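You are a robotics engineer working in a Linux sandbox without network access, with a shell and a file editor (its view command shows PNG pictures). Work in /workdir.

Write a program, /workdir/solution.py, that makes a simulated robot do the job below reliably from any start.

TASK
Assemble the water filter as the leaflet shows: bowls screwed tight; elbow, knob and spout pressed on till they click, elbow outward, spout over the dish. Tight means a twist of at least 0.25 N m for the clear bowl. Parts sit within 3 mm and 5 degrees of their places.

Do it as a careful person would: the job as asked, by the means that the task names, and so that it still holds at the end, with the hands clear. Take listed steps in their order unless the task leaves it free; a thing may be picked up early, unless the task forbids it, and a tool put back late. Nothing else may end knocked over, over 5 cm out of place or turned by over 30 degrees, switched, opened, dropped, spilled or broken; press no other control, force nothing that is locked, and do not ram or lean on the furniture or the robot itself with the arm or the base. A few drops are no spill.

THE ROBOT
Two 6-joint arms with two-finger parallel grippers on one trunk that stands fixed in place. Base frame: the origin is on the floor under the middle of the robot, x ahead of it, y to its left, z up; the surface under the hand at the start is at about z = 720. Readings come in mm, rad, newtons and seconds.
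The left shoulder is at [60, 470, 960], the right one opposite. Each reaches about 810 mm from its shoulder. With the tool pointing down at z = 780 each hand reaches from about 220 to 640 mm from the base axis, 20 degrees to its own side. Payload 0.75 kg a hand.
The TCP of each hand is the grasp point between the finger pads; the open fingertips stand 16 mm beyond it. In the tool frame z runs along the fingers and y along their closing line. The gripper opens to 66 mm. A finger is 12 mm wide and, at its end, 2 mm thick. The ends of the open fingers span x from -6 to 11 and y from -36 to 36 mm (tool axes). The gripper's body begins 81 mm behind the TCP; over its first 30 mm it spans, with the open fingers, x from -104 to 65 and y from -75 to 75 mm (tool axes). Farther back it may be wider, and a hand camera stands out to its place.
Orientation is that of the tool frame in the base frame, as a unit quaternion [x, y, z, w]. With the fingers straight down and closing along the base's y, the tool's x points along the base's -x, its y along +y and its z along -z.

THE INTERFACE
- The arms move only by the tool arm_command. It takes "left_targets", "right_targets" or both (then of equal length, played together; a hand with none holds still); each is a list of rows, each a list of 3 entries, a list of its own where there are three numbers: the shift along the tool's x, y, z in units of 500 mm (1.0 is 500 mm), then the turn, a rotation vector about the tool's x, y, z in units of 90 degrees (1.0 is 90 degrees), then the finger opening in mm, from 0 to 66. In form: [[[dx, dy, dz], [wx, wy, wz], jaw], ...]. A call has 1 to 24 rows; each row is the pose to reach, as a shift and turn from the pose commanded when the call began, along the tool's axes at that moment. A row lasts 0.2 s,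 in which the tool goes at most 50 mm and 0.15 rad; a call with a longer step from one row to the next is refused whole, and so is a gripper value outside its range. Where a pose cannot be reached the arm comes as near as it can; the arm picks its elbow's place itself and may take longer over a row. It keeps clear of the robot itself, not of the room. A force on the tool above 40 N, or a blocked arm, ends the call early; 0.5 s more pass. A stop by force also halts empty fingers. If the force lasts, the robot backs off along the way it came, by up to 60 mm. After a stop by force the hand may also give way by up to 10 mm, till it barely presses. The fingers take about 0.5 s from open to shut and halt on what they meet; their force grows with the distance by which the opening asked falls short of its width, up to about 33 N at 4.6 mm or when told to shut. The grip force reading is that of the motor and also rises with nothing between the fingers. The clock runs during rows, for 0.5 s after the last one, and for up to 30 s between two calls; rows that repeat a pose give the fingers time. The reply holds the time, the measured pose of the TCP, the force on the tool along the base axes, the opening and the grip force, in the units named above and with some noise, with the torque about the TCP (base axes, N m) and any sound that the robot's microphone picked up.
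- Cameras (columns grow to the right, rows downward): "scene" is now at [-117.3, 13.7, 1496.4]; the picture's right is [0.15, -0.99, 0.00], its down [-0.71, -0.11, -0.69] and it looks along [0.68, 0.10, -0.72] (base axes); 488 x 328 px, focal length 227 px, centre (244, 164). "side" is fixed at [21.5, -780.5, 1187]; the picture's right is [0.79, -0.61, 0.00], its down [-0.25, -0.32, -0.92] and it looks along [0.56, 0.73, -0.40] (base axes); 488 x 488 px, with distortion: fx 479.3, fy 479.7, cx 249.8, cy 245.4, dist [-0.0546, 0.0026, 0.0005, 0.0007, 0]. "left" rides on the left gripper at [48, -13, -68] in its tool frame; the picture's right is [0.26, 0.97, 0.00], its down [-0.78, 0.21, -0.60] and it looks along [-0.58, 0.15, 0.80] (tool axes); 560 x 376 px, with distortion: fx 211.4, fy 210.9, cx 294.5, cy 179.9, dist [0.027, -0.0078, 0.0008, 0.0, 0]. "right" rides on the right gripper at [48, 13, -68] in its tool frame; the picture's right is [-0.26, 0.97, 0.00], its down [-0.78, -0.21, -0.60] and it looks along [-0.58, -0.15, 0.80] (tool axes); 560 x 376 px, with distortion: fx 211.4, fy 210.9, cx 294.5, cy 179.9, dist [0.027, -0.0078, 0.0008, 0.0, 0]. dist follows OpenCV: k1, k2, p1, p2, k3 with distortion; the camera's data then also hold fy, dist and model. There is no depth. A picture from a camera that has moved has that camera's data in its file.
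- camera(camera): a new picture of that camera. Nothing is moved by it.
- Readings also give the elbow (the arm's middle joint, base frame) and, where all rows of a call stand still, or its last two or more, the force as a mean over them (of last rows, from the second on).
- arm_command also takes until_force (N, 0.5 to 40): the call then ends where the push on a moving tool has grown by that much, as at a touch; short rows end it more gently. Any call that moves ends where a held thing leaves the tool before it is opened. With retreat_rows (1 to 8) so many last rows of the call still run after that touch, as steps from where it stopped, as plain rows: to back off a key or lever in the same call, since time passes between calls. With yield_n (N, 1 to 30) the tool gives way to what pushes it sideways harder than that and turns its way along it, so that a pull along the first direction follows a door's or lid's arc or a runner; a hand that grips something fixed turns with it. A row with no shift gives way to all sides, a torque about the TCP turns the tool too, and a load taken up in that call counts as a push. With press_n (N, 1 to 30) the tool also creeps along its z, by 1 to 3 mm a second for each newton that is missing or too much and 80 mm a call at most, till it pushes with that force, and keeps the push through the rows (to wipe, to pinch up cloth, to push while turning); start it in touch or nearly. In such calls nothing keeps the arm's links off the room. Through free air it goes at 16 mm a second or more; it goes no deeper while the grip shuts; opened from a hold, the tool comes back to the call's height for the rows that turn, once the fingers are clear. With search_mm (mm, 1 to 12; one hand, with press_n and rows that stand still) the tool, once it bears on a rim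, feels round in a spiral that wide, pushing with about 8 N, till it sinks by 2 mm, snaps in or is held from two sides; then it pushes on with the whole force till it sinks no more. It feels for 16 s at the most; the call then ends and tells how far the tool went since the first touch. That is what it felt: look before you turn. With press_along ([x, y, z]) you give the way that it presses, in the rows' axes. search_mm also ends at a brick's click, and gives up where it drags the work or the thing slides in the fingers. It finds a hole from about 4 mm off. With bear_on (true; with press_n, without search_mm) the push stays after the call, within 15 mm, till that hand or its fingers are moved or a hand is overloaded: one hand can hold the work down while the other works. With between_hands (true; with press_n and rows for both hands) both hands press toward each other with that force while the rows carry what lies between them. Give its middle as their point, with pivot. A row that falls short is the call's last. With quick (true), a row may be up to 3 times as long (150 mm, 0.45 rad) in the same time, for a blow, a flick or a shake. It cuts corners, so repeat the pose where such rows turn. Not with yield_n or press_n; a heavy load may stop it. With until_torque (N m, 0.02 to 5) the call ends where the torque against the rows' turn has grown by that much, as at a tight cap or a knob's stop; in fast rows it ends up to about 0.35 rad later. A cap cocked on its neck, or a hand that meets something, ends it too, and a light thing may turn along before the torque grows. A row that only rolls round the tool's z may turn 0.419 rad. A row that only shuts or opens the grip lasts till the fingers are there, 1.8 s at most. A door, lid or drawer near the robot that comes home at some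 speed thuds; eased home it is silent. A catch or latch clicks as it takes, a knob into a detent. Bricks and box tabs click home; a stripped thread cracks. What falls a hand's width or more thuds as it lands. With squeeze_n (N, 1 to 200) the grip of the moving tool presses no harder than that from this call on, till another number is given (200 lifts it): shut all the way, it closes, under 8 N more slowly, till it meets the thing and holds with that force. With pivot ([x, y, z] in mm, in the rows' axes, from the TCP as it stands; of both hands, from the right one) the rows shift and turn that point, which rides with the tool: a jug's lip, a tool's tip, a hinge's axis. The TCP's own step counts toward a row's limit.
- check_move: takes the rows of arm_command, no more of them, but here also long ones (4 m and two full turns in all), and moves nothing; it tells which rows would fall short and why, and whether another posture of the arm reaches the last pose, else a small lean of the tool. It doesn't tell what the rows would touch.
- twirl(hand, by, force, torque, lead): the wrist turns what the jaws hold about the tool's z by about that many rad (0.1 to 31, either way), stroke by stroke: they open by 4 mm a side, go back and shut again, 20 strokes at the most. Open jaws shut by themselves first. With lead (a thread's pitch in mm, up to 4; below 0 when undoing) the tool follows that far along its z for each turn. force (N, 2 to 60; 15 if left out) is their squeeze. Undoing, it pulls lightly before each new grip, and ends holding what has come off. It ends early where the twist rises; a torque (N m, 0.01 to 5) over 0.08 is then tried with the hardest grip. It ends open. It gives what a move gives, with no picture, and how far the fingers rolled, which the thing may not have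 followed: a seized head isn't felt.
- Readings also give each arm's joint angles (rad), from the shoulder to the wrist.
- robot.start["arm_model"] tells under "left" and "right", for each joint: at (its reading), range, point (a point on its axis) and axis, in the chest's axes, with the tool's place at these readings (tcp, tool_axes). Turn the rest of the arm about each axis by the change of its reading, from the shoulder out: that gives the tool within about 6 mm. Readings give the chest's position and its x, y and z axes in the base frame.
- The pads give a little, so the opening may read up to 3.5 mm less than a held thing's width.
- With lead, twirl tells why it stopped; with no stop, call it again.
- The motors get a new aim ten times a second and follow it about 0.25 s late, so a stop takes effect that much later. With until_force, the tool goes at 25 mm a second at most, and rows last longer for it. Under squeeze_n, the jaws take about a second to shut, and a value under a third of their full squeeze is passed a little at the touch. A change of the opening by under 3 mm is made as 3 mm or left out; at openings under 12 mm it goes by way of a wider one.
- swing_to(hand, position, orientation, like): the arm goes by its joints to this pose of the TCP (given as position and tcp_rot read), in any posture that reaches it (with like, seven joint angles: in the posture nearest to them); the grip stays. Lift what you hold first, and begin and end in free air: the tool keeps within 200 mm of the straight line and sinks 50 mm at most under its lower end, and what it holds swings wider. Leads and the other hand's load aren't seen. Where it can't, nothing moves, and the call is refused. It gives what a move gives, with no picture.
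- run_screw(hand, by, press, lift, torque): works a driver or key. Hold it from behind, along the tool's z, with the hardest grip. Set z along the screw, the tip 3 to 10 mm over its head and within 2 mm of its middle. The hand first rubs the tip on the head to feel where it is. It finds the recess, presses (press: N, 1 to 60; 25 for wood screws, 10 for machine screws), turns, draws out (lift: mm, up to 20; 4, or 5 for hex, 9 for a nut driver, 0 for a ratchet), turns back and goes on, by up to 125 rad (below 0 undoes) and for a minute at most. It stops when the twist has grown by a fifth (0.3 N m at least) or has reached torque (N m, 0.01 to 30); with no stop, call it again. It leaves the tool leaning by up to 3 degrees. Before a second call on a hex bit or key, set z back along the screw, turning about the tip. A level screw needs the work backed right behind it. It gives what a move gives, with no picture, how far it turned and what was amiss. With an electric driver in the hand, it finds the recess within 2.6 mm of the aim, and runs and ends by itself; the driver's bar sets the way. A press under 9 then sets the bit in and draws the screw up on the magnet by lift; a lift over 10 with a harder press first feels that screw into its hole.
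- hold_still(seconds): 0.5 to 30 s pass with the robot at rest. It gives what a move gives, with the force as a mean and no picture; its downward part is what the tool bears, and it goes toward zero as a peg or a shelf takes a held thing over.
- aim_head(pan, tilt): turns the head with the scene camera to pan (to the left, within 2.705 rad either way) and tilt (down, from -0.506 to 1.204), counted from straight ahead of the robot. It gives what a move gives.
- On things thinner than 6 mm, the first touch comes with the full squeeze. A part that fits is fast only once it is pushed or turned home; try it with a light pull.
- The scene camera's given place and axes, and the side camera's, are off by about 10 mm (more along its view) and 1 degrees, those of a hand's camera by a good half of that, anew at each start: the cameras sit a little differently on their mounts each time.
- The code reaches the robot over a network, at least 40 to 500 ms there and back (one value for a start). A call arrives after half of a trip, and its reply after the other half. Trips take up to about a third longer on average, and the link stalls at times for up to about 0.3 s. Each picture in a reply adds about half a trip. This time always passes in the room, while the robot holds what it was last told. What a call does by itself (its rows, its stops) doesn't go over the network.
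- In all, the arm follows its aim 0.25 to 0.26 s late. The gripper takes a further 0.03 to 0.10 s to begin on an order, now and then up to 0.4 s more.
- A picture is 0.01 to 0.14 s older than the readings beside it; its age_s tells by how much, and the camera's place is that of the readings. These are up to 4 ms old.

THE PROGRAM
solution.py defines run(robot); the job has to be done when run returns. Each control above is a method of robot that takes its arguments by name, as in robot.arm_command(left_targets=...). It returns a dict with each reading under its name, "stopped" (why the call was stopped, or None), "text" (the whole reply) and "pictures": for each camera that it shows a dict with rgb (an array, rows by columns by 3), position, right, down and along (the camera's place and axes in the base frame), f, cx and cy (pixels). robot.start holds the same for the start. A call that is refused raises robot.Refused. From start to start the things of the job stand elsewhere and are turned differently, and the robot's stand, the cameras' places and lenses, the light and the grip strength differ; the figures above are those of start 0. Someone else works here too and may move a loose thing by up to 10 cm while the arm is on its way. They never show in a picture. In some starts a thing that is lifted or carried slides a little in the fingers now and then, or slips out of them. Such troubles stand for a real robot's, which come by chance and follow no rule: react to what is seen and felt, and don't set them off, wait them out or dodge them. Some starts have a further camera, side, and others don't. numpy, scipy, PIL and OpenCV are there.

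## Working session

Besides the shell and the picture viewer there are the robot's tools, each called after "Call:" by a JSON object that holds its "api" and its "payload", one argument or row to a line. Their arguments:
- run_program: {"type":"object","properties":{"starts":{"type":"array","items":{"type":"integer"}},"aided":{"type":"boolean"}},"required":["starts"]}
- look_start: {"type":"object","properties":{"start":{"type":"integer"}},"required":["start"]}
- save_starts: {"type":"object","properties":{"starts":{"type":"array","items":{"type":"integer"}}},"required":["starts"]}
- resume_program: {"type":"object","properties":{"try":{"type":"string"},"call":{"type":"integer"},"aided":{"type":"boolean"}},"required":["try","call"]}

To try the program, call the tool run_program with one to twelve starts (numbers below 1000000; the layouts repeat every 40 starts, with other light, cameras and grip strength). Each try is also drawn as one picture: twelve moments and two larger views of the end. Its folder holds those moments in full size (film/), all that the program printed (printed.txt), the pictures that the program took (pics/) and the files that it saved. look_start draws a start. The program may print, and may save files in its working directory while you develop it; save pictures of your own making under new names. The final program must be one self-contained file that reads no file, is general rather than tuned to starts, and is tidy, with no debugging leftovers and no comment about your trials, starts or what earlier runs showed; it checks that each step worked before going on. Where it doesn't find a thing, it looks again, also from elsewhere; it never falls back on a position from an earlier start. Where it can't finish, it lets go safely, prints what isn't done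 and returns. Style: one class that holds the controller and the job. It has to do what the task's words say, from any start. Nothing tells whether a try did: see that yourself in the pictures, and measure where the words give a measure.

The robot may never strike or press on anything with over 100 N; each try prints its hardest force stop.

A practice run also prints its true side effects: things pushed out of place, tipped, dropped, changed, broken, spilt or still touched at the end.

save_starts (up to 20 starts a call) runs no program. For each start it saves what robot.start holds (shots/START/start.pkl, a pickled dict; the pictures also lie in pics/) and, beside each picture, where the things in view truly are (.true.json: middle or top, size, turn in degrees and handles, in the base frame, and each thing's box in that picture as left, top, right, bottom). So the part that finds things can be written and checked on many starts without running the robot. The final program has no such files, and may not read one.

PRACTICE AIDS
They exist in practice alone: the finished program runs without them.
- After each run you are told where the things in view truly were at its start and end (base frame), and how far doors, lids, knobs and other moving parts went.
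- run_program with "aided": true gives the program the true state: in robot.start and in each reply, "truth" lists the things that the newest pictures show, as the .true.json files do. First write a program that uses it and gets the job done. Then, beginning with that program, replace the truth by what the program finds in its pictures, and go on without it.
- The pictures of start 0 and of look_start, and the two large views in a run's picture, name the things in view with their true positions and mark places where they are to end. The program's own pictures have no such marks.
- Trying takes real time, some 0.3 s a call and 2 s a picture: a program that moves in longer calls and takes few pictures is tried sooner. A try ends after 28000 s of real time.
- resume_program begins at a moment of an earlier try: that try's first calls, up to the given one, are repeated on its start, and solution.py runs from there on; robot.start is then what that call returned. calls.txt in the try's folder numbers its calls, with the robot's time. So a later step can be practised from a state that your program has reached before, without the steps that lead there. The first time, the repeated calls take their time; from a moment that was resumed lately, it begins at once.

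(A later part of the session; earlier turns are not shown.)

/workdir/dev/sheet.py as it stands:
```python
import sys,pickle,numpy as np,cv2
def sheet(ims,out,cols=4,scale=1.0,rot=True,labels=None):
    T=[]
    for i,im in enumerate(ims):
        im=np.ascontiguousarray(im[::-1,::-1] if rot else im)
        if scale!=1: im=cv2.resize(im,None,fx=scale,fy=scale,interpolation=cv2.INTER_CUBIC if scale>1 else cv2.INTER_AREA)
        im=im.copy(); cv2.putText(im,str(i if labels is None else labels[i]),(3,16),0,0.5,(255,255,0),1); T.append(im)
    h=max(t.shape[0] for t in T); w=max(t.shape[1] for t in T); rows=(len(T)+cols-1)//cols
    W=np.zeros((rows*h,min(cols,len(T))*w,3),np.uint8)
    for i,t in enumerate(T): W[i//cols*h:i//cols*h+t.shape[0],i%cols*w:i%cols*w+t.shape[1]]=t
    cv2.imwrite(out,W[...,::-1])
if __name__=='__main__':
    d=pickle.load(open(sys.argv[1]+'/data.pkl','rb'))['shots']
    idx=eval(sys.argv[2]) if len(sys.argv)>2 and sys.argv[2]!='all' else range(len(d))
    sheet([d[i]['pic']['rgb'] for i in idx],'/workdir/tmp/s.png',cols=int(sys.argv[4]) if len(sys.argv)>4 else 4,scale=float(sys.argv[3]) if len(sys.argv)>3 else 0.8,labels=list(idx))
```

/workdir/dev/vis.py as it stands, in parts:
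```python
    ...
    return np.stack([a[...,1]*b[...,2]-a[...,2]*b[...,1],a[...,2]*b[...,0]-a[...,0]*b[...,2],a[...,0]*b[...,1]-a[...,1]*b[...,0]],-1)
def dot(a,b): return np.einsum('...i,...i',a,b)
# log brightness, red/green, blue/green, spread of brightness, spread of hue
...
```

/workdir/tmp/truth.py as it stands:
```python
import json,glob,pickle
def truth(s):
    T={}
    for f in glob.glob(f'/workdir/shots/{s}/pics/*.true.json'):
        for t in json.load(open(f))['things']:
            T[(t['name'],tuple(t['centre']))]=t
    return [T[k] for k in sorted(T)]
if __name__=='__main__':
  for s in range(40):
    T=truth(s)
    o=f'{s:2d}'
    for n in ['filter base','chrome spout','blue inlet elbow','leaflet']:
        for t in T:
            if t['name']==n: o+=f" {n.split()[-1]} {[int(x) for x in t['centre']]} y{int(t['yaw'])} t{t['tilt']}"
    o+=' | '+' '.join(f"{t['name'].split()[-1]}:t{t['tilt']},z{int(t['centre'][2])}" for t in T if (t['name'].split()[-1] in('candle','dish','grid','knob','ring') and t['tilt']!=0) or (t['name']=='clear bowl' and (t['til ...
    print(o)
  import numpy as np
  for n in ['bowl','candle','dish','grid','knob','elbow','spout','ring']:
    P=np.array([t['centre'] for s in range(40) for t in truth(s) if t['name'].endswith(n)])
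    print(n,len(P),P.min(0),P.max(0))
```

View /workdir/start0/pics/000_scene.png

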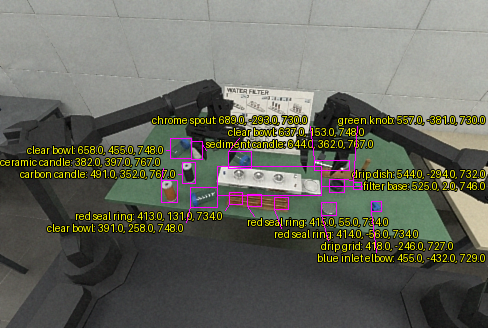

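View /workdir/runs/005_start2/film.png

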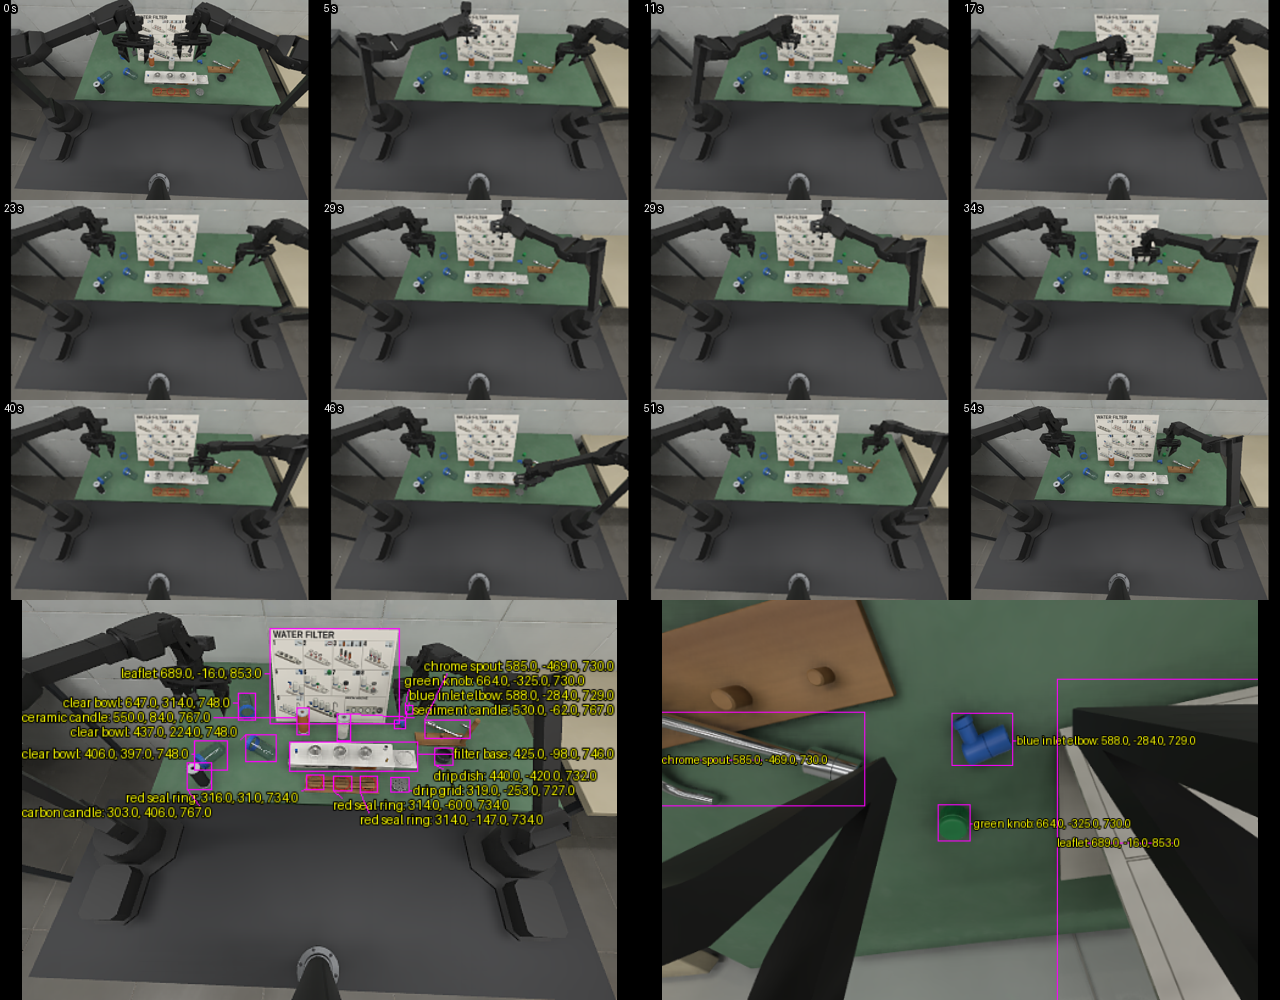

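```bash
cd /workdir; python3 dev/sheet.py runs/005_start2 all 0.7 4; python3 -c "
import pickle
d=pickle.load(open('runs/005_start2/data.pkl','rb'))
for i,s in enumerate(d['shots']): print(i,s['cam'],s['tag'],s['pic']['position'])
"; cat runs/005_start2/calls.txt | head -20; ls runs/005_start2
```

```text
0 left  [ 437.8   78.5 1020.9]
1 left  [ 506.    79.  1001.6]
2 left  [480.1  79.7 922.1]
3 left  [433.1  78.3 981.8]
4 left  [374.7  78.  960.4]
5 left  [350.9   6.2 926.4]
6 left  [271.6   5.4 879.3]
7 left  [ 314.8  283.6 1067.6]
8 right  [ 430.6 -119.8 1000. ]
9 right  [ 508.2 -101.7 1004.4]
10 right  [469.6 -98.9 924.9]
11 right  [ 370.7 -115.2  961.2]
12 right  [ 371.7 -114.7  912.6]
13 right  [ 371.8 -215.1  892.2]
14 right  [ 271.5 -117.1  884.9]
15 right  [ 269.8 -246.1  857.7]
16 right  [ 378.6 -386.3  889.2]
17 right  [ 507.1 -424.9  926.3]
18 right  [ 523.9 -276.3  900.4]
1 2.0 s arm_command
2 4.1 s arm_command
3 5.1 s arm_command
4 5.3 s camera
5 6.4 s arm_command
6 7.5 s arm_command
7 7.6 s camera
8 8.9 s arm_command
9 10.0 s arm_command
10 10.1 s camera
11 11.4 s arm_command
12 12.5 s arm_command
13 12.7 s camera
14 14.0 s arm_command
15 15.0 s arm_command
16 15.1 s camera
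17 16.3 s arm_command
18 17.4 s arm_command
19 17.5 s camera
20 18.6 s arm_command
calls.txt
data.pkl
film
film.png
pics
printed.txt
solution.py
```

View /workdir/tmp/s.png

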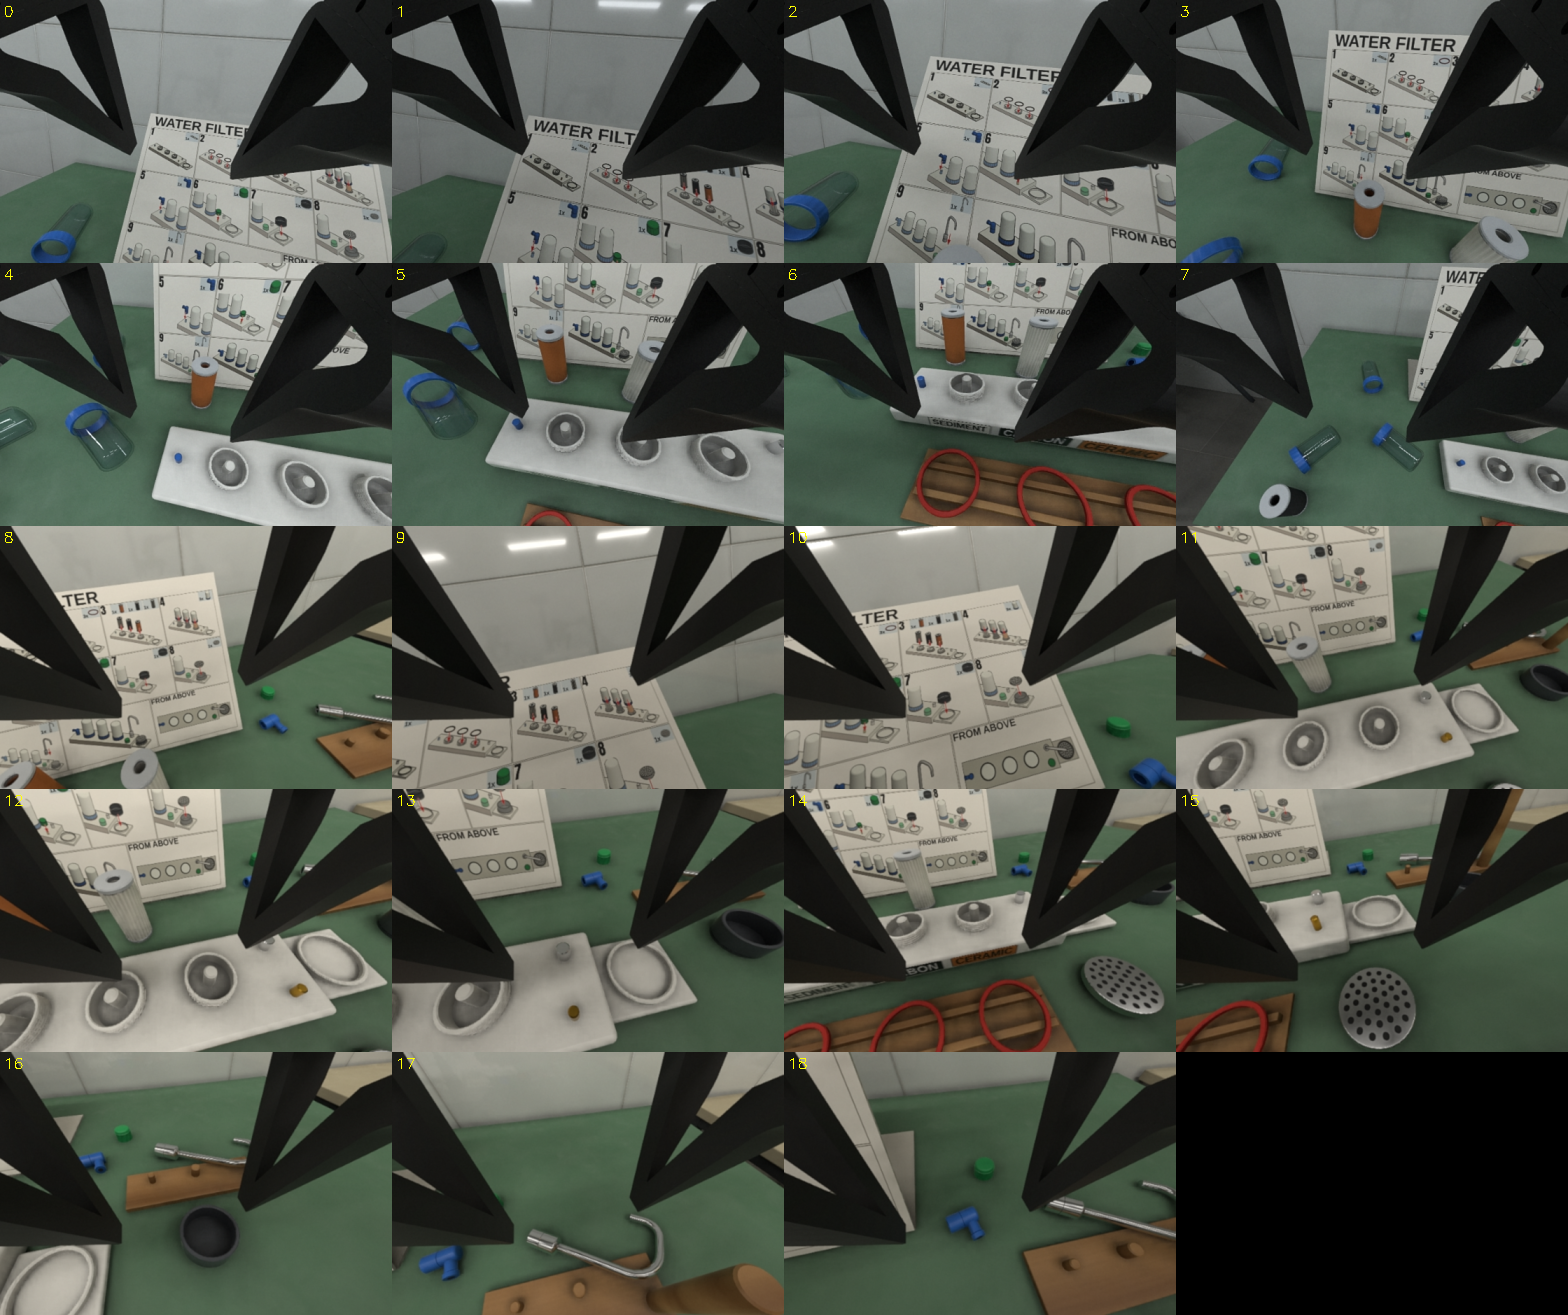

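```bash
cd /workdir; mkdir -p dev/src; cat > dev/src/a_geo.py <<'EOF'
"""Assembles the water filter with two soft arms and the cameras on their hands.

Lengths are in mm and angles in rad. A pose is a 4 x 4 matrix in the robot's base frame.
"""
from types import SimpleNamespace as NS

import cv2
import numpy as np
from scipy.spatial.transform import Rotation

cv2.setNumThreads(1)
X, Y, Z = np.eye(3)
TABLE = 720.0


# ---------------------------------------------------------------- geometry

def dot(a, b):
    return np.einsum('...i,...i', a, b)


def norm(v):
    return np.sqrt(dot(v, v))


def unit(v):
    v = np.asarray(v, float)
    return v / np.maximum(norm(v), 1e-9)[..., None]


def cross(a, b):
    return a[..., [1, 2, 0]] * b[..., [2, 0, 1]] - a[..., [2, 0, 1]] * b[..., [1, 2, 0]]


def shift(p):
    """The pose, or the poses, that shift by p."""
    p = np.asarray(p, float)
    T = np.tile(np.eye(4), p.shape[:-1] + (1, 1))
    T[..., :3, 3] = p
    return T


def spin(axis, angle):
    """The pose, or the poses, that turn about axis 0, 1 or 2."""
    T = np.tile(np.eye(4), np.shape(angle) + (1, 1))
    i, j = (axis + 1) % 3, (axis + 2) % 3
    T[..., i, i] = T[..., j, j] = np.cos(angle)
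    T[..., j, i] = np.sin(angle)
    T[..., i, j] = -T[..., j, i]
    return T


def frame(origin, z, x):
    """The pose with this origin and z axis whose x axis comes nearest to x."""
    z = unit(z)
    y = unit(cross(z, np.asarray(x, float)))
    T = shift(origin + 0 * y)
    T[..., :3, :3] = np.stack(np.broadcast_arrays(cross(y, z), y, z), -1)
    return T


def inv(T):
    back = shift(-np.einsum('...ji,...j', T[..., :3, :3], T[..., :3, 3]))
    back[..., :3, :3] = np.swapaxes(T[..., :3, :3], -1, -2)
    return back


def carry(T, points):
    """Points of a frame, seen from outside of it."""
    origin = T[..., :3, 3] if np.ndim(points) == 1 else T[..., None, :3, 3]
    return np.asarray(points, float) @ np.swapaxes(T[..., :3, :3], -1, -2) + origin


def twist(x):
    """The pose of a shift and a rotation vector."""
    T = shift(x[..., :3])
    T[..., :3, :3] = Rotation.from_rotvec(x[..., 3:]).as_matrix()
    return T


def untwist(T):
    return np.concatenate([T[..., :3, 3], Rotation.from_matrix(T[..., :3, :3]).as_rotvec()], -1)


def angle(a, b):
    return np.arccos(np.clip(dot(unit(a), unit(b)), -1, 1))


def belief(mm, degrees):
    """The information matrix of a pose that is known this well along and about its axes."""
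    return np.diag(1 / np.r_[np.broadcast_to(mm, 3), np.radians(np.broadcast_to(degrees, 3))] ** 2)


def mesh(*ranges):
    """All combinations of the given values, one flat array for each range."""
    return [a.ravel() for a in np.meshgrid(*ranges, indexing='ij')]


# ---------------------------------------------------------------- the arms

SIDES = dict(left=1, right=-1)
LINKS = ((2, (0, 0, 0)), (1, (59.6, 0, 300)), (1, (0, 0, 300)), (2, (0, 0, 0)), (1, (0, 0, 0)), (2, (0, 0, 199.75)))
LOW = np.array([-2.0, -1.7, 0.45, -2.9, 0.25, -2.95])
HIGH = np.array([2.0, 1.2, 2.75, 2.9, 2.12, 2.95])
DEAD_BAND = np.array([4.5, 11, 7, 1.5, 1.5, 4]) * 1e-3
ERROR_SPREAD = np.r_[8, 8, 8, np.radians([1.5, 2, 2, 4, 4, 4]), 0.7, 0.7, 0.7, np.radians([0.3, 0.3, 0.3])]


def links(root, q):
    """The frames at the far end of each link, for joint angles q."""
    T, frames = shift(root), []
    for j, (axis, length) in enumerate(LINKS):
        T = T @ spin(axis, q[..., j]) @ shift(length)
        frames.append(T)
    return frames


def joints_for(root, T):
    """The joint angles that give the tool poses T. Out of reach, the elbow comes out straight."""
    wrist = T[..., :3, 3] - T[..., :3, 2] * LINKS[5][1][2] - root
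    (offset, _, upper), lower = LINKS[1][1], LINKS[2][1][2]
    kink, upper = np.arctan2(offset, upper), np.hypot(offset, upper)
    waist = np.arctan2(wrist[..., 1], wrist[..., 0])
    bend = np.arccos(np.clip((dot(wrist, wrist) - upper ** 2 - lower ** 2) / (2 * upper * lower), -1, 1))
    shoulder = angle(wrist, Z) - np.arctan2(lower * np.sin(bend), upper + lower * np.cos(bend)) - kink
    M = spin(1, -shoulder - bend - kink) @ spin(2, -waist) @ T
    return np.stack([waist, shoulder, bend + kink, np.arctan2(M[..., 1, 2], M[..., 0, 2]),
                     np.arccos(np.clip(M[..., 2, 2], -1, 1)), np.arctan2(M[..., 2, 1], -M[..., 2, 0])], -1)


def sag_terms(q):
    """What each joint's lag depends on: a constant and the torque of the arm's weight."""
    F = [T[..., :3, 3] for T in links(np.zeros(3), q)]
    masses = ((0.8, F[1] / 2), (0.7, (F[1] + F[2]) / 2), (0.9, 0.45 * F[5] + 0.55 * F[2]))
    frames, pivots = links(np.zeros(3), q), (F[0], F[0], F[1], F[2], F[2], F[2])
    torques = [sum(dot(frames[j][..., :3, LINKS[j][0]], cross(centre - pivots[j], -9.81e-3 * mass * Z))
                   for mass, centre in masses[max(0, min(j - 1, 2)):]) for j in range(6)]
    return np.stack([np.ones_like(q), np.stack(torques, -1)], -1)


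def pointing(place, heading, tilt, roll=0.0):
    """A tool pose that leans by tilt from straight down toward heading, the camera behind it."""
    return shift(place) @ spin(2, heading) @ spin(1, np.pi - tilt) @ spin(2, roll)
EOF
cat > dev/src/b_vis.py <<'EOF'


# ---------------------------------------------------------------- seeing

# Log brightness, red over green, blue over green, and the spreads of brightness and hue.
COLOURS = dict(white=(0.6, 0, 0, 0.4, 0.15), shade=(-0.1, 0, 0, 0.4, 0.15), blue=(-0.1, -0.6, 0.55, 0.6, 0.3),
               red=(-0.2, 1.0, -0.1, 0.6, 0.35), orange=(-0.1, 0.6, -0.5, 0.6, 0.3), black=(-1.1, 0, 0.03, 0.5, 0.2),
               green=(-0.35, -0.9, -0.55, 0.6, 0.3), grey=(0.25, 0, 0.03, 0.6, 0.14), brass=(-0.2, 0.25, -0.9, 0.6, 0.35),
               wood=(0, 0.35, -0.42, 0.5, 0.2), chrome=(0.1, 0, 0, 1.5, 0.14), table=(-0.15, -0.235, -0.2, 0.5, 0.12),
               glass=(-0.2, -0.2, -0.08, 0.5, 0.1), finger=(-1.5, 0, 0, 0.6, 0.3))
NAMES = list(COLOURS)
TONES = np.array(list(COLOURS.values()), np.float32)


def tone(rgb):
    log = np.log(rgb + 0.08)
    return np.stack([np.log(rgb.mean(-1) + 0.02), log[..., 0] - log[..., 1], log[..., 2] - log[..., 1]], -1)


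def likeness(tones, known):
    """How like a known colour the tones are, from 0 to 1."""
    d = tones - known[..., :3]
    d = (d[..., 0] / known[..., 3]) ** 2 + (d[..., 1] ** 2 + d[..., 2] ** 2) / known[..., 4] ** 2
    return 1 / (1 + 0.5 * d + 0.25 * d * d)


def shape(rounds=(), boxes=(), tubes=(), lines=(), step=3.0):
    """The edges and solids of a thing, as short pieces of rounded creases between two faces.

    rounds: foot, axis, length, radius, bore, bevel, colours of side, end and bore, and letters
    for what shows (side, foot, top; in capitals, the bore's rim). boxes: corners, bevel, colour.
    tubes: points, radius, colour. lines: ends, outward direction, number of pieces, colour.
    """
    rows, solids = [], []

    def add(points, tangent, face_a, face_b, radius, colour_a, colour_b):
        rest = np.tile([radius, NAMES.index(colour_a), NAMES.index(colour_b)], (len(points), 1))
        rows.append(np.hstack([points] + [np.broadcast_to(v, points.shape) for v in (tangent, face_a, face_b)] + [rest]))

    def along(length):
        count = max(1, round(length / step))
        return (np.arange(count)[:, None] + 0.5) / count

    for foot, axis, length, radius, bore, bevel, colours, shows in rounds:
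        side, end, inner = (colours.split() * 3)[:3]
        foot, axis = np.array(foot, float), unit(axis)
        turn = 2 * np.pi * along(max(2 * np.pi * radius, 12 * step))
        across = unit(cross(axis, X if abs(axis[0]) < 0.9 else Y))
        out = np.cos(turn) * across + np.sin(turn) * cross(axis, across)
        solids.append(np.r_[foot, axis, length, radius, bore])
        if 's' in shows:
            add(foot + axis * length * along(length), axis, 0, 0, radius, side, side)
        for letter, centre, up in (('f', foot, -axis), ('t', foot + axis * length, axis)):
            if letter in shows:
                add(centre - up * bevel + out * (radius - bevel), cross(axis, out), up, out, bevel, end, side)
            if letter.upper() in shows:
                add(centre + out * bore, cross(axis, out), up, -out, 0, end, inner)
    for low, high, bevel, colour in boxes:
        low, size = np.add(low, bevel), np.subtract(high, low) - 2 * bevel
        for i, s, t in zip(*mesh(range(3), (0, 1), (0, 1))):
            e, f, g = np.roll(np.eye(3), -i, 0)
            if i == 2 or (t, s)[i]:
                add(low + size * (s * f + t * g + e * along(size[i] / 2)), e, f * (2 * s - 1), g * (2 * t - 1), bevel, colour, colour)
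    for points, radius, colour in tubes:
        for a, b in zip(points, points[1:]):
            add(a + (b - a) * along(norm(b - a)), unit(b - a), 0, 0, radius, colour, colour)
            solids.append(np.r_[a, unit(b - a), norm(b - a), radius, 0])
    for a, b, out, count, colour in lines:
        add(a + (b - a) * along(count * step), unit(b - a), out, out, 0, colour, colour)
    A = np.concatenate(rows)
    return NS(points=A[:, :3], tangent=A[:, 3:6], face_a=A[:, 6:9], face_b=A[:, 9:12], radius=A[:, 12:13],
              colour_a=A[:, 13].astype(int), colour_b=A[:, 14].astype(int), solids=np.reshape(solids, (-1, 9)),
              boxes=[(np.add(low, 0.4 * bevel), np.subtract(high, 0.4 * bevel)) for low, high, bevel, _ in boxes])


def hidden(form, eye, points, grow=-0.3):
    """Which points the solids of a shape hide from the eye."""
    ray, far = unit(points - eye), norm(points - eye)[:, None] - 0.7
    foot, axis, (length, radius, bore) = form.solids[:, :3], form.solids[:, 3:6], form.solids[:, 6:].T
    start = eye - foot
    start_z, ray_z = dot(start, axis), ray @ axis.T + 1e-9
    slope = np.maximum(1 - ray_z ** 2, 1e-9)
    middle, miss = (ray_z * start_z - ray @ start.T) / slope, dot(start, start) - start_z ** 2
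    wall, hole = (np.sqrt(np.maximum(middle ** 2 - (miss - r * r) / slope, 0))
                  for r in (radius + grow, np.maximum(bore - grow, 0) * (bore > 0)))
    ends = np.array([-grow - start_z, length + grow - start_z])[:, None] / ray_z
    enter = np.maximum(np.maximum(ends.min(0), middle - wall), 0)
    leave = np.minimum(np.minimum(ends.max(0), middle + wall), far)
    hollow = np.maximum(np.minimum(leave, middle + hole) - np.maximum(enter, middle - hole), 0)
    covered = (leave - enter - hollow > 0.05).any(1)
    for low, high in form.boxes:
        ends = np.array([low - grow - eye, high + grow - eye])[:, None] / (ray + 1e-9)
        covered |= np.minimum(ends.max(0).min(1), far[:, 0]) > np.maximum(ends.min(0).max(1), 0)
    return covered


def contour(form, eye, keep=None):
    """The outlines and the borders between colours that a shape shows to the eye."""
    view = eye - form.points
    view -= form.tangent * dot(view, form.tangent)[:, None]
    sine, view = np.minimum(form.radius / (norm(view)[:, None] + 1e-9), 1), unit(view)
    aside, count = cross(form.tangent, view) * np.sqrt(1 - sine ** 2), len(view)
    normal = np.concatenate([sine * view + aside, sine * view - aside, unit(form.face_a + form.face_b)])
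    source, facing_a, facing_b = np.arange(3 * count) % count, dot(view, form.face_a), dot(view, form.face_b)
    points = form.points[source] + normal * form.radius[source]
    out = np.concatenate([normal[:2 * count], form.face_b - form.face_a])
    colour = np.concatenate([np.where(facing_a > 0, form.colour_a, form.colour_b)] * 2 + [form.colour_a])
    if keep is None:
        shown = (dot(normal, form.face_a[source]) >= 0) & (dot(normal, form.face_b[source]) >= 0)
        shown[2 * count:] = (facing_a > 0.1) & (facing_b > 0.1) & (form.colour_a != form.colour_b)
        keep = np.flatnonzero(shown)
        keep = keep[~hidden(form, eye, points[keep])]
    return NS(points=points[keep], tangent=form.tangent[source[keep]], out=out[keep], colour=colour[keep], keep=keep)


def table_colour(rgb):
    """The mean colour of the green table in a picture, which serves as white balance."""
    pixels = rgb[::3, ::3].reshape(-1, 3).astype(np.float32) + 1
    red, blue = np.log(pixels[:, [0, 2]] / pixels[:, 1:2]).T
    green = (red + blue < -0.33) & (red < -0.1) & (red > -0.7) & (blue < -0.05) & (pixels[:, 1] > 45)
    return np.median(pixels[green], 0) if green.mean() > 0.02 else None


def make_view(picture, table):
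    """A picture in balanced colours, with its lens and its camera's pose as the robot gives it."""
    rgb = cv2.GaussianBlur(picture['rgb'].astype(np.float32), (0, 0), 0.6) * np.float32([0.77, 1, 0.8] / table)
    return NS(rgb=rgb, focal=np.array([picture['f'], picture.get('fy', picture['f'])]),
              centre=np.array([picture['cx'], picture['cy']]) - 0.5, dist=picture.get('dist', np.zeros(5)),
              pose=frame(np.array(picture['position'], float), picture['along'], picture['right']),
              free=np.ones(rgb.shape[:2], np.uint8))


def project(view, points):
    """The pixels of points in the camera's frame."""
    depth = np.maximum(points[..., 2], 1.0)
    x, y = points[..., 0] / depth, points[..., 1] / depth
    r, (k1, k2, p1, p2, k3) = np.minimum(x * x + y * y, 4), view.dist
    gain = 1 + r * (k1 + r * (k2 + r * k3))
    return np.stack([x * gain + 2 * p1 * x * y + p2 * (r + 2 * x * x),
                     y * gain + 2 * p2 * x * y + p1 * (r + 2 * y * y)], -1) * view.focal + view.centre


def sample(image, pixels):
    pixels = pixels.astype(np.float32)
    values = cv2.remap(image, pixels.reshape(-1, *pixels.shape[-2:]), None, cv2.INTER_LINEAR)
    return values.reshape(pixels.shape[:-1] + image.shape[2:])


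def find_edges(view, form, T, reach, others=()):
    """Seeks a shape's edges within reach pixels. T and the poses of others are in the camera's frame."""
    lines = contour(form, inv(T)[:3, 3])
    points, turn = carry(T, lines.points), T[:3, :3].T
    pixels = project(view, points)
    tangent, out = (project(view, points + 0.1 * v @ turn) - pixels for v in (lines.tangent, lines.out))
    normal = unit(tangent[:, ::-1] * [1, -1])
    normal *= np.sign(dot(normal, out))[:, None]
    seen = (points[:, 2] > 15) & (pixels > 3).all(1) & (pixels < np.array(view.free.shape[::-1]) - 4).all(1)
    if seen.any():
        seen &= sample(view.free, pixels) > 0
    for other, pose in others:
        seen[seen] = ~hidden(other, inv(pose)[:3, 3], carry(inv(pose), points[seen]), 1.0)
    edges = NS(points=lines.points[seen], normal=normal[seen], at=pixels[seen], keep=lines.keep[seen],
               colour=lines.colour[seen], size=10 * norm(tangent[seen]), weight=np.zeros(seen.sum()))
    if not seen.any():
        return edges
    steps = np.arange(-reach - 2, reach + 3.0)
    probes = edges.at[:, None] + steps[:, None] * edges.normal[:, None]
    rgb, free = sample(view.rgb, probes), sample(view.free, probes) > 0
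    like, slope = likeness(tone(rgb), TONES[edges.colour][:, None]), norm(rgb[:, 2:] - rgb[:, :-2])
    before, here, after = slope[:, :-2], slope[:, 1:-1], slope[:, 2:]
    leaves_colour = np.maximum(like[:, :-4], like[:, 1:-3]) - np.minimum(like[:, 4:], like[:, 3:-1])
    score = np.clip(3 * leaves_colour, 0, 1) * np.minimum(here / 0.25, 1)
    score *= (here >= before) & (here > after) & free[:, :-4] & free[:, 4:]
    best = np.arange(len(score)), np.argmax(score * np.exp(-0.5 * (steps[2:-2] / (0.7 * reach + 0.5)) ** 2), 1)
    fine = 0.5 * (before - after)[best] / np.minimum((before - 2 * here + after)[best], -1e-6)
    edges.weight = score[best] * (score[best] > 0.1)
    edges.at = edges.at + (steps[2:-2][best[1]] + fine * (edges.weight > 0))[:, None] * edges.normal
    return edges


def misses(view, edges, T):
    """How many pixels each edge is missed by, and how a twist of the shape changes that."""
    points = carry(T, edges.points)
    pixels = project(view, points + 0.01 * np.r_[np.zeros((1, 3)), T[:3, :3].T][:, None])
    slope = 100 * dot(edges.normal, pixels[1:] - pixels[0]).T
    return dot(edges.normal, edges.at - pixels[0]), np.c_[slope, cross(edges.points, slope)]


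def fit(views, form, guess, known, reaches=(12, 8, 5, 3, 2), others=(), start=None):
    """Moves a shape till its edges lie on those in the views. known is the information on the guess."""
    T, eyes = guess if start is None else start, [inv(view.pose) for view in views]
    for reach in reaches:
        found = [find_edges(view, form, eye @ T, reach, [(f, eye @ pose) for f, pose in others])
                 for view, eye in zip(views, eyes)]
        trust = np.concatenate([edges.weight * np.minimum(edges.size / 1.5, 1) for edges in found])
        if (trust > 0).sum() < 6:
            return NS(pose=T, share=0.0, count=0, info=0 * known, edges=found)
        for scale in (0.6, 0.3, 0.25):
            miss, J = map(np.concatenate, zip(*(misses(v, e, eye @ T) for v, e, eye in zip(views, found, eyes))))
            weighted = J.T * trust / ((1 + (miss / (scale * reach)) ** 2) * (0.7 + 0.15 * reach)) ** 2
            T = T @ twist(np.linalg.solve(weighted @ J + known, weighted @ miss - known @ untwist(inv(guess) @ T)))
    hit = (trust > 0) & (np.abs(miss) < 1.2)
    return NS(pose=T, share=hit.mean(), count=int(hit.sum()), info=weighted @ J, edges=found)


def finger_lines(width, depth):
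    """For each finger its outer edge and its pad's far edge, at these depths behind the tip."""
    depth = np.asarray(depth, float)[:, None]
    outer = [8.2, width / 2 + 2.08, 16] + depth * [0.203, 0.435, -1]
    pad = [-1.5, width / 2 - 0.07, 16] + depth * [-0.363, 0.101, -1]
    return [(side, outer * [1, side, 1], pad * [1, side, 1]) for side in (1, -1)]


def finger_shape(width):
    lines = []
    for side, outer, pad in finger_lines(width, (0, 2, 45, 55)):
        lines += [(outer[1], outer[2], X, 30, 'finger'), (pad[1], pad[3], -side * Y, 30, 'finger'),
                  (pad[0] + 6.7 * X, pad[0] + 1.7 * X, Z, 10, 'finger')]
    return shape(lines=lines)


def mask_fingers(view, mount, width):
    for _, outer, pad in finger_lines(width, np.linspace(0, 80, 9)):
        points = carry(inv(mount), np.r_[outer, pad, outer[:1] - 2 * X])
        hull = cv2.convexHull(project(view, points[points[:, 2] > 4]).round().astype(np.int32))
        cv2.fillConvexPoly(view.free, hull, 0)
        cv2.polylines(view.free, [hull], True, 0, 3)
EOF
cat > dev/src/c_models.py <<'EOF'


# ---------------------------------------------------------------- the things

NECKS = (133.7, 46.5, -40.7)
DECK = 29.9


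def base_shape():
    rounds = [((0.2, 198.8, DECK), Z, 14.1, 4.74, 0, 0.7, 'blue', 'st'), ((-27.9, -113.9, DECK), Z, 13.7, 3.8, 0, 0.7, 'brass', 'st'),
              ((24.25, -114, DECK), Z, 13.9, 6.4, 0, 0.7, 'shade', 'st'), ((0, -185, 12.1), Z, 6.3, 32, 28.8, 0, 'white white shade', 'T')]
    for y in NECKS:
        rounds += [((0, y, DECK), Z, 15.2, 24.5, 21.05, 0, 'white white shade', 'T'), ((0, y, DECK), Z, 22.1, 5.9, 0, 0, 'shade white', 't')]
    return shape(rounds, [((-49.75, -141.5, 0), (49.75, 223.5, DECK), 4.75, 'white'), ((-37.6, -223.5, 0), (37.6, -138.5, 12.1), 1, 'white')])


BASE = base_shape()
EOF
cat > dev/build.py <<'EOF'
import glob,sys
def text(): return ''.join(open(f).read() for f in sorted(glob.glob('/workdir/dev/src/*.py')))
if __name__=='__main__':
    open('/workdir/dev/job.py','w').write(text()); compile(text(),'job.py','exec'); print(text().count('\n'),'lines')
EOF
cat > dev/show.py <<'EOF'
from job import *
from sheet import sheet
np.set_printoptions(precision=2,suppress=True,linewidth=220)
def draw(V,fits=(),scale=2,box=None,k=0,mask=False):
    "fits: fit results (k = index of this view in the fit) or (form, pose)"
    rgb=V.rgb*110
    if mask: rgb=rgb+(V.free==0)[...,None]*np.array([60,0,0])
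    im=cv2.resize(np.clip(rgb,0,255).astype(np.uint8),None,fx=scale,fy=scale,interpolation=cv2.INTER_CUBIC); allp=[]
    for F in fits:
        if isinstance(F,tuple): T=inv(V.pose)@F[1]; E=find_edges(V,F[0],T,2)
        else: T=inv(V.pose)@F.pose; E=F.edges[k]
        if not len(E.points): continue
        uv=project(V,carry(T,E.points)); r=dot(E.normal,E.at-uv); allp.append(uv)
        for p,w,e in zip(uv,E.weight,r):
            cv2.circle(im,tuple(((p+0.5)*scale*16-8).astype(int)),8 if scale<3 else 16,(255,255,0) if w>0 and abs(e)<1.2 else (255,0,255),-1,cv2.LINE_AA,4)
    if box is not None:
        if len(box)==2: c=(allp[0].min(0)+allp[0].max(0))/2 if allp else V.centre; box=(c[0]-box[0]/2,c[1]-box[1]/2,*box)
        x,y,w,h=box; x=int(np.clip(x,0,V.rgb.shape[1]-w)); y=int(np.clip(y,0,V.rgb.shape[0]-h)); im=im[int(y*scale):int((y+h)*scale),int(x*scale):int((x+w)*scale)]
    return im
EOF
python3 dev/build.py; python3 -c "import black" ; python3 -c "import autopep8"; python3 -c "import yapf"; python3 -c "import pyflakes"; python3 --version; python3 -c "
import pickle,json
d=pickle.load(open('shots/3/start.pkl','rb')); print(d.keys()); print(d['left_tcp_rot'],d['left_joint angles'],d['left_position']); print({k:v for k,v in d['pictures']['left'].items() if k!='rgb'})
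import sys; sys.path.insert(0,'tmp')
from truth import truth
for t in truth(3): print({k:v for k,v in t.items() if k!='box'})
"
```

```text
387 lines
Python 3.13.15
dict_keys(['stopped', 'text', 'clock', 'left_position', 'left_tcp_rot', 'left_wrist_force', 'left_moment', 'left_width', 'left_grasp_force', 'left_joint angles', 'left_elbow', 'right_position', 'right_tcp_rot', 'right_wrist_force', 'right_moment', 'right_width', 'right_grasp_force', 'right_joint angles', 'right_elbow', 'chest position', 'chest axes', 'head pan, tilt', 'pictures', 'arm_model'])
[0.002, 1.0, 0.008, -0.006] [0.895, 0.248, 0.0, 1.422, 0.0, 1.494, 0.892] [326.0, 137.7, 1007.0]
{'position': array([ 278.6,  123.3, 1074.8]), 'right': array([-0.2528,  0.9673,  0.019 ]), 'down': array([0.7833, 0.1931, 0.5909]), 'along': array([ 0.568 ,  0.1643, -0.8065]), 'f': 211.4, 'cx': 294.5, 'cy': 179.9, 'fy': 210.9, 'dist': array([ 0.027 , -0.0078,  0.0008,  0.    ,  0.    ]), 'model': 'radial', 'age_s': 0.04}
{'name': 'blue inlet elbow', 'centre': [332.0, -290.0, 729.0], 'size': [36.0, 19.0, 34.0], 'yaw': 2.0, 'tilt': 92, 'foot_top_z': [717.0, 740.0]}
{'name': 'carbon candle', 'centre': [658.0, 298.0, 767.0], 'size': [41.0, 41.0, 95.0], 'yaw': -70.0, 'tilt': 0, 'foot_top_z': [720.0, 815.0]}
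{'name': 'ceramic candle', 'centre': [436.0, 317.0, 767.0], 'size': [41.0, 41.0, 95.0], 'yaw': 164.0, 'tilt': 0, 'foot_top_z': [720.0, 815.0]}
{'name': 'chrome spout', 'centre': [515.0, -412.0, 738.0], 'size': [90.0, 42.0, 157.0], 'yaw': 163.0, 'tilt': 93, 'foot_top_z': [699.0, 776.0]}
{'name': 'clear bowl', 'centre': [320.0, 190.0, 748.0], 'size': [58.0, 58.0, 99.0], 'yaw': 145.0, 'tilt': 92, 'foot_top_z': [717.0, 779.0]}
{'name': 'clear bowl', 'centre': [332.0, 416.0, 748.0], 'size': [58.0, 58.0, 99.0], 'yaw': -162.0, 'tilt': 92, 'foot_top_z': [717.0, 779.0]}
{'name': 'clear bowl', 'centre': [337.0, 311.0, 748.0], 'size': [58.0, 58.0, 99.0], 'yaw': -155.0, 'tilt': 92, 'foot_top_z': [717.0, 779.0]}
{'name': 'drip dish', 'centre': [448.0, -345.0, 732.0], 'size': [56.0, 56.0, 24.0], 'yaw': 10.0, 'tilt': 0, 'foot_top_z': [720.0, 744.0]}
{'name': 'drip grid', 'centre': [268.0, -188.0, 727.0], 'size': [56.0, 56.0, 14.0], 'yaw': 20.0, 'tilt': 0, 'foot_top_z': [720.0, 734.0]}
{'name': 'filter base', 'centre': [425.0, -48.0, 746.0], 'size': [447.0, 100.0, 52.0], 'yaw': -90.0, 'tilt': 0, 'foot_top_z': [720.0, 772.0]}
{'name': 'green knob', 'centre': [512.0, -23.0, 730.0], 'size': [28.0, 28.0, 21.0], 'yaw': 93.0, 'tilt': 0, 'foot_top_z': [720.0, 741.0]}
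{'name': 'leaflet', 'centre': [657.0, 16.0, 853.0], 'size': [420.0, 193.0, 265.0], 'yaw': -87.0, 'tilt': 0, 'foot_top_z': [720.0, 985.0]}
{'name': 'red seal ring', 'centre': [311.0, 67.0, 734.0], 'size': [58.0, 58.0, 4.0], 'yaw': -86.0, 'tilt': 0, 'foot_top_z': [732.0, 736.0]}
{'name': 'red seal ring', 'centre': [314.0, -97.0, 734.0], 'size': [58.0, 58.0, 4.0], 'yaw': -90.0, 'tilt': 0, 'foot_top_z': [732.0, 736.0]}
{'name': 'red seal ring', 'centre': [314.0, -22.0, 734.0], 'size': [58.0, 58.0, 4.0], 'yaw': -86.0, 'tilt': 0, 'foot_top_z': [732.0, 736.0]}
{'name': 'sediment candle', 'centre': [510.0, 224.0, 767.0], 'size': [41.0, 41.0, 95.0], 'yaw': 76.0, 'tilt': 0, 'foot_top_z': [720.0, 815.0]}Traceback (most recent call last):
  File "<string>", line 1, in <module>
    import black
ModuleNotFoundError: No module named 'black'
Traceback (most recent call last):
  File "<string>", line 1, in <module>
    import autopep8
ModuleNotFoundError: No module named 'autopep8'
Traceback (most recent call last):
  File "<string>", line 1, in <module>
    import yapf
ModuleNotFoundError: No module named 'yapf'
Traceback (most recent call last):
  File "<string>", line 1, in <module>
    import pyflakes
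ModuleNotFoundError: No module named 'pyflakes'
```

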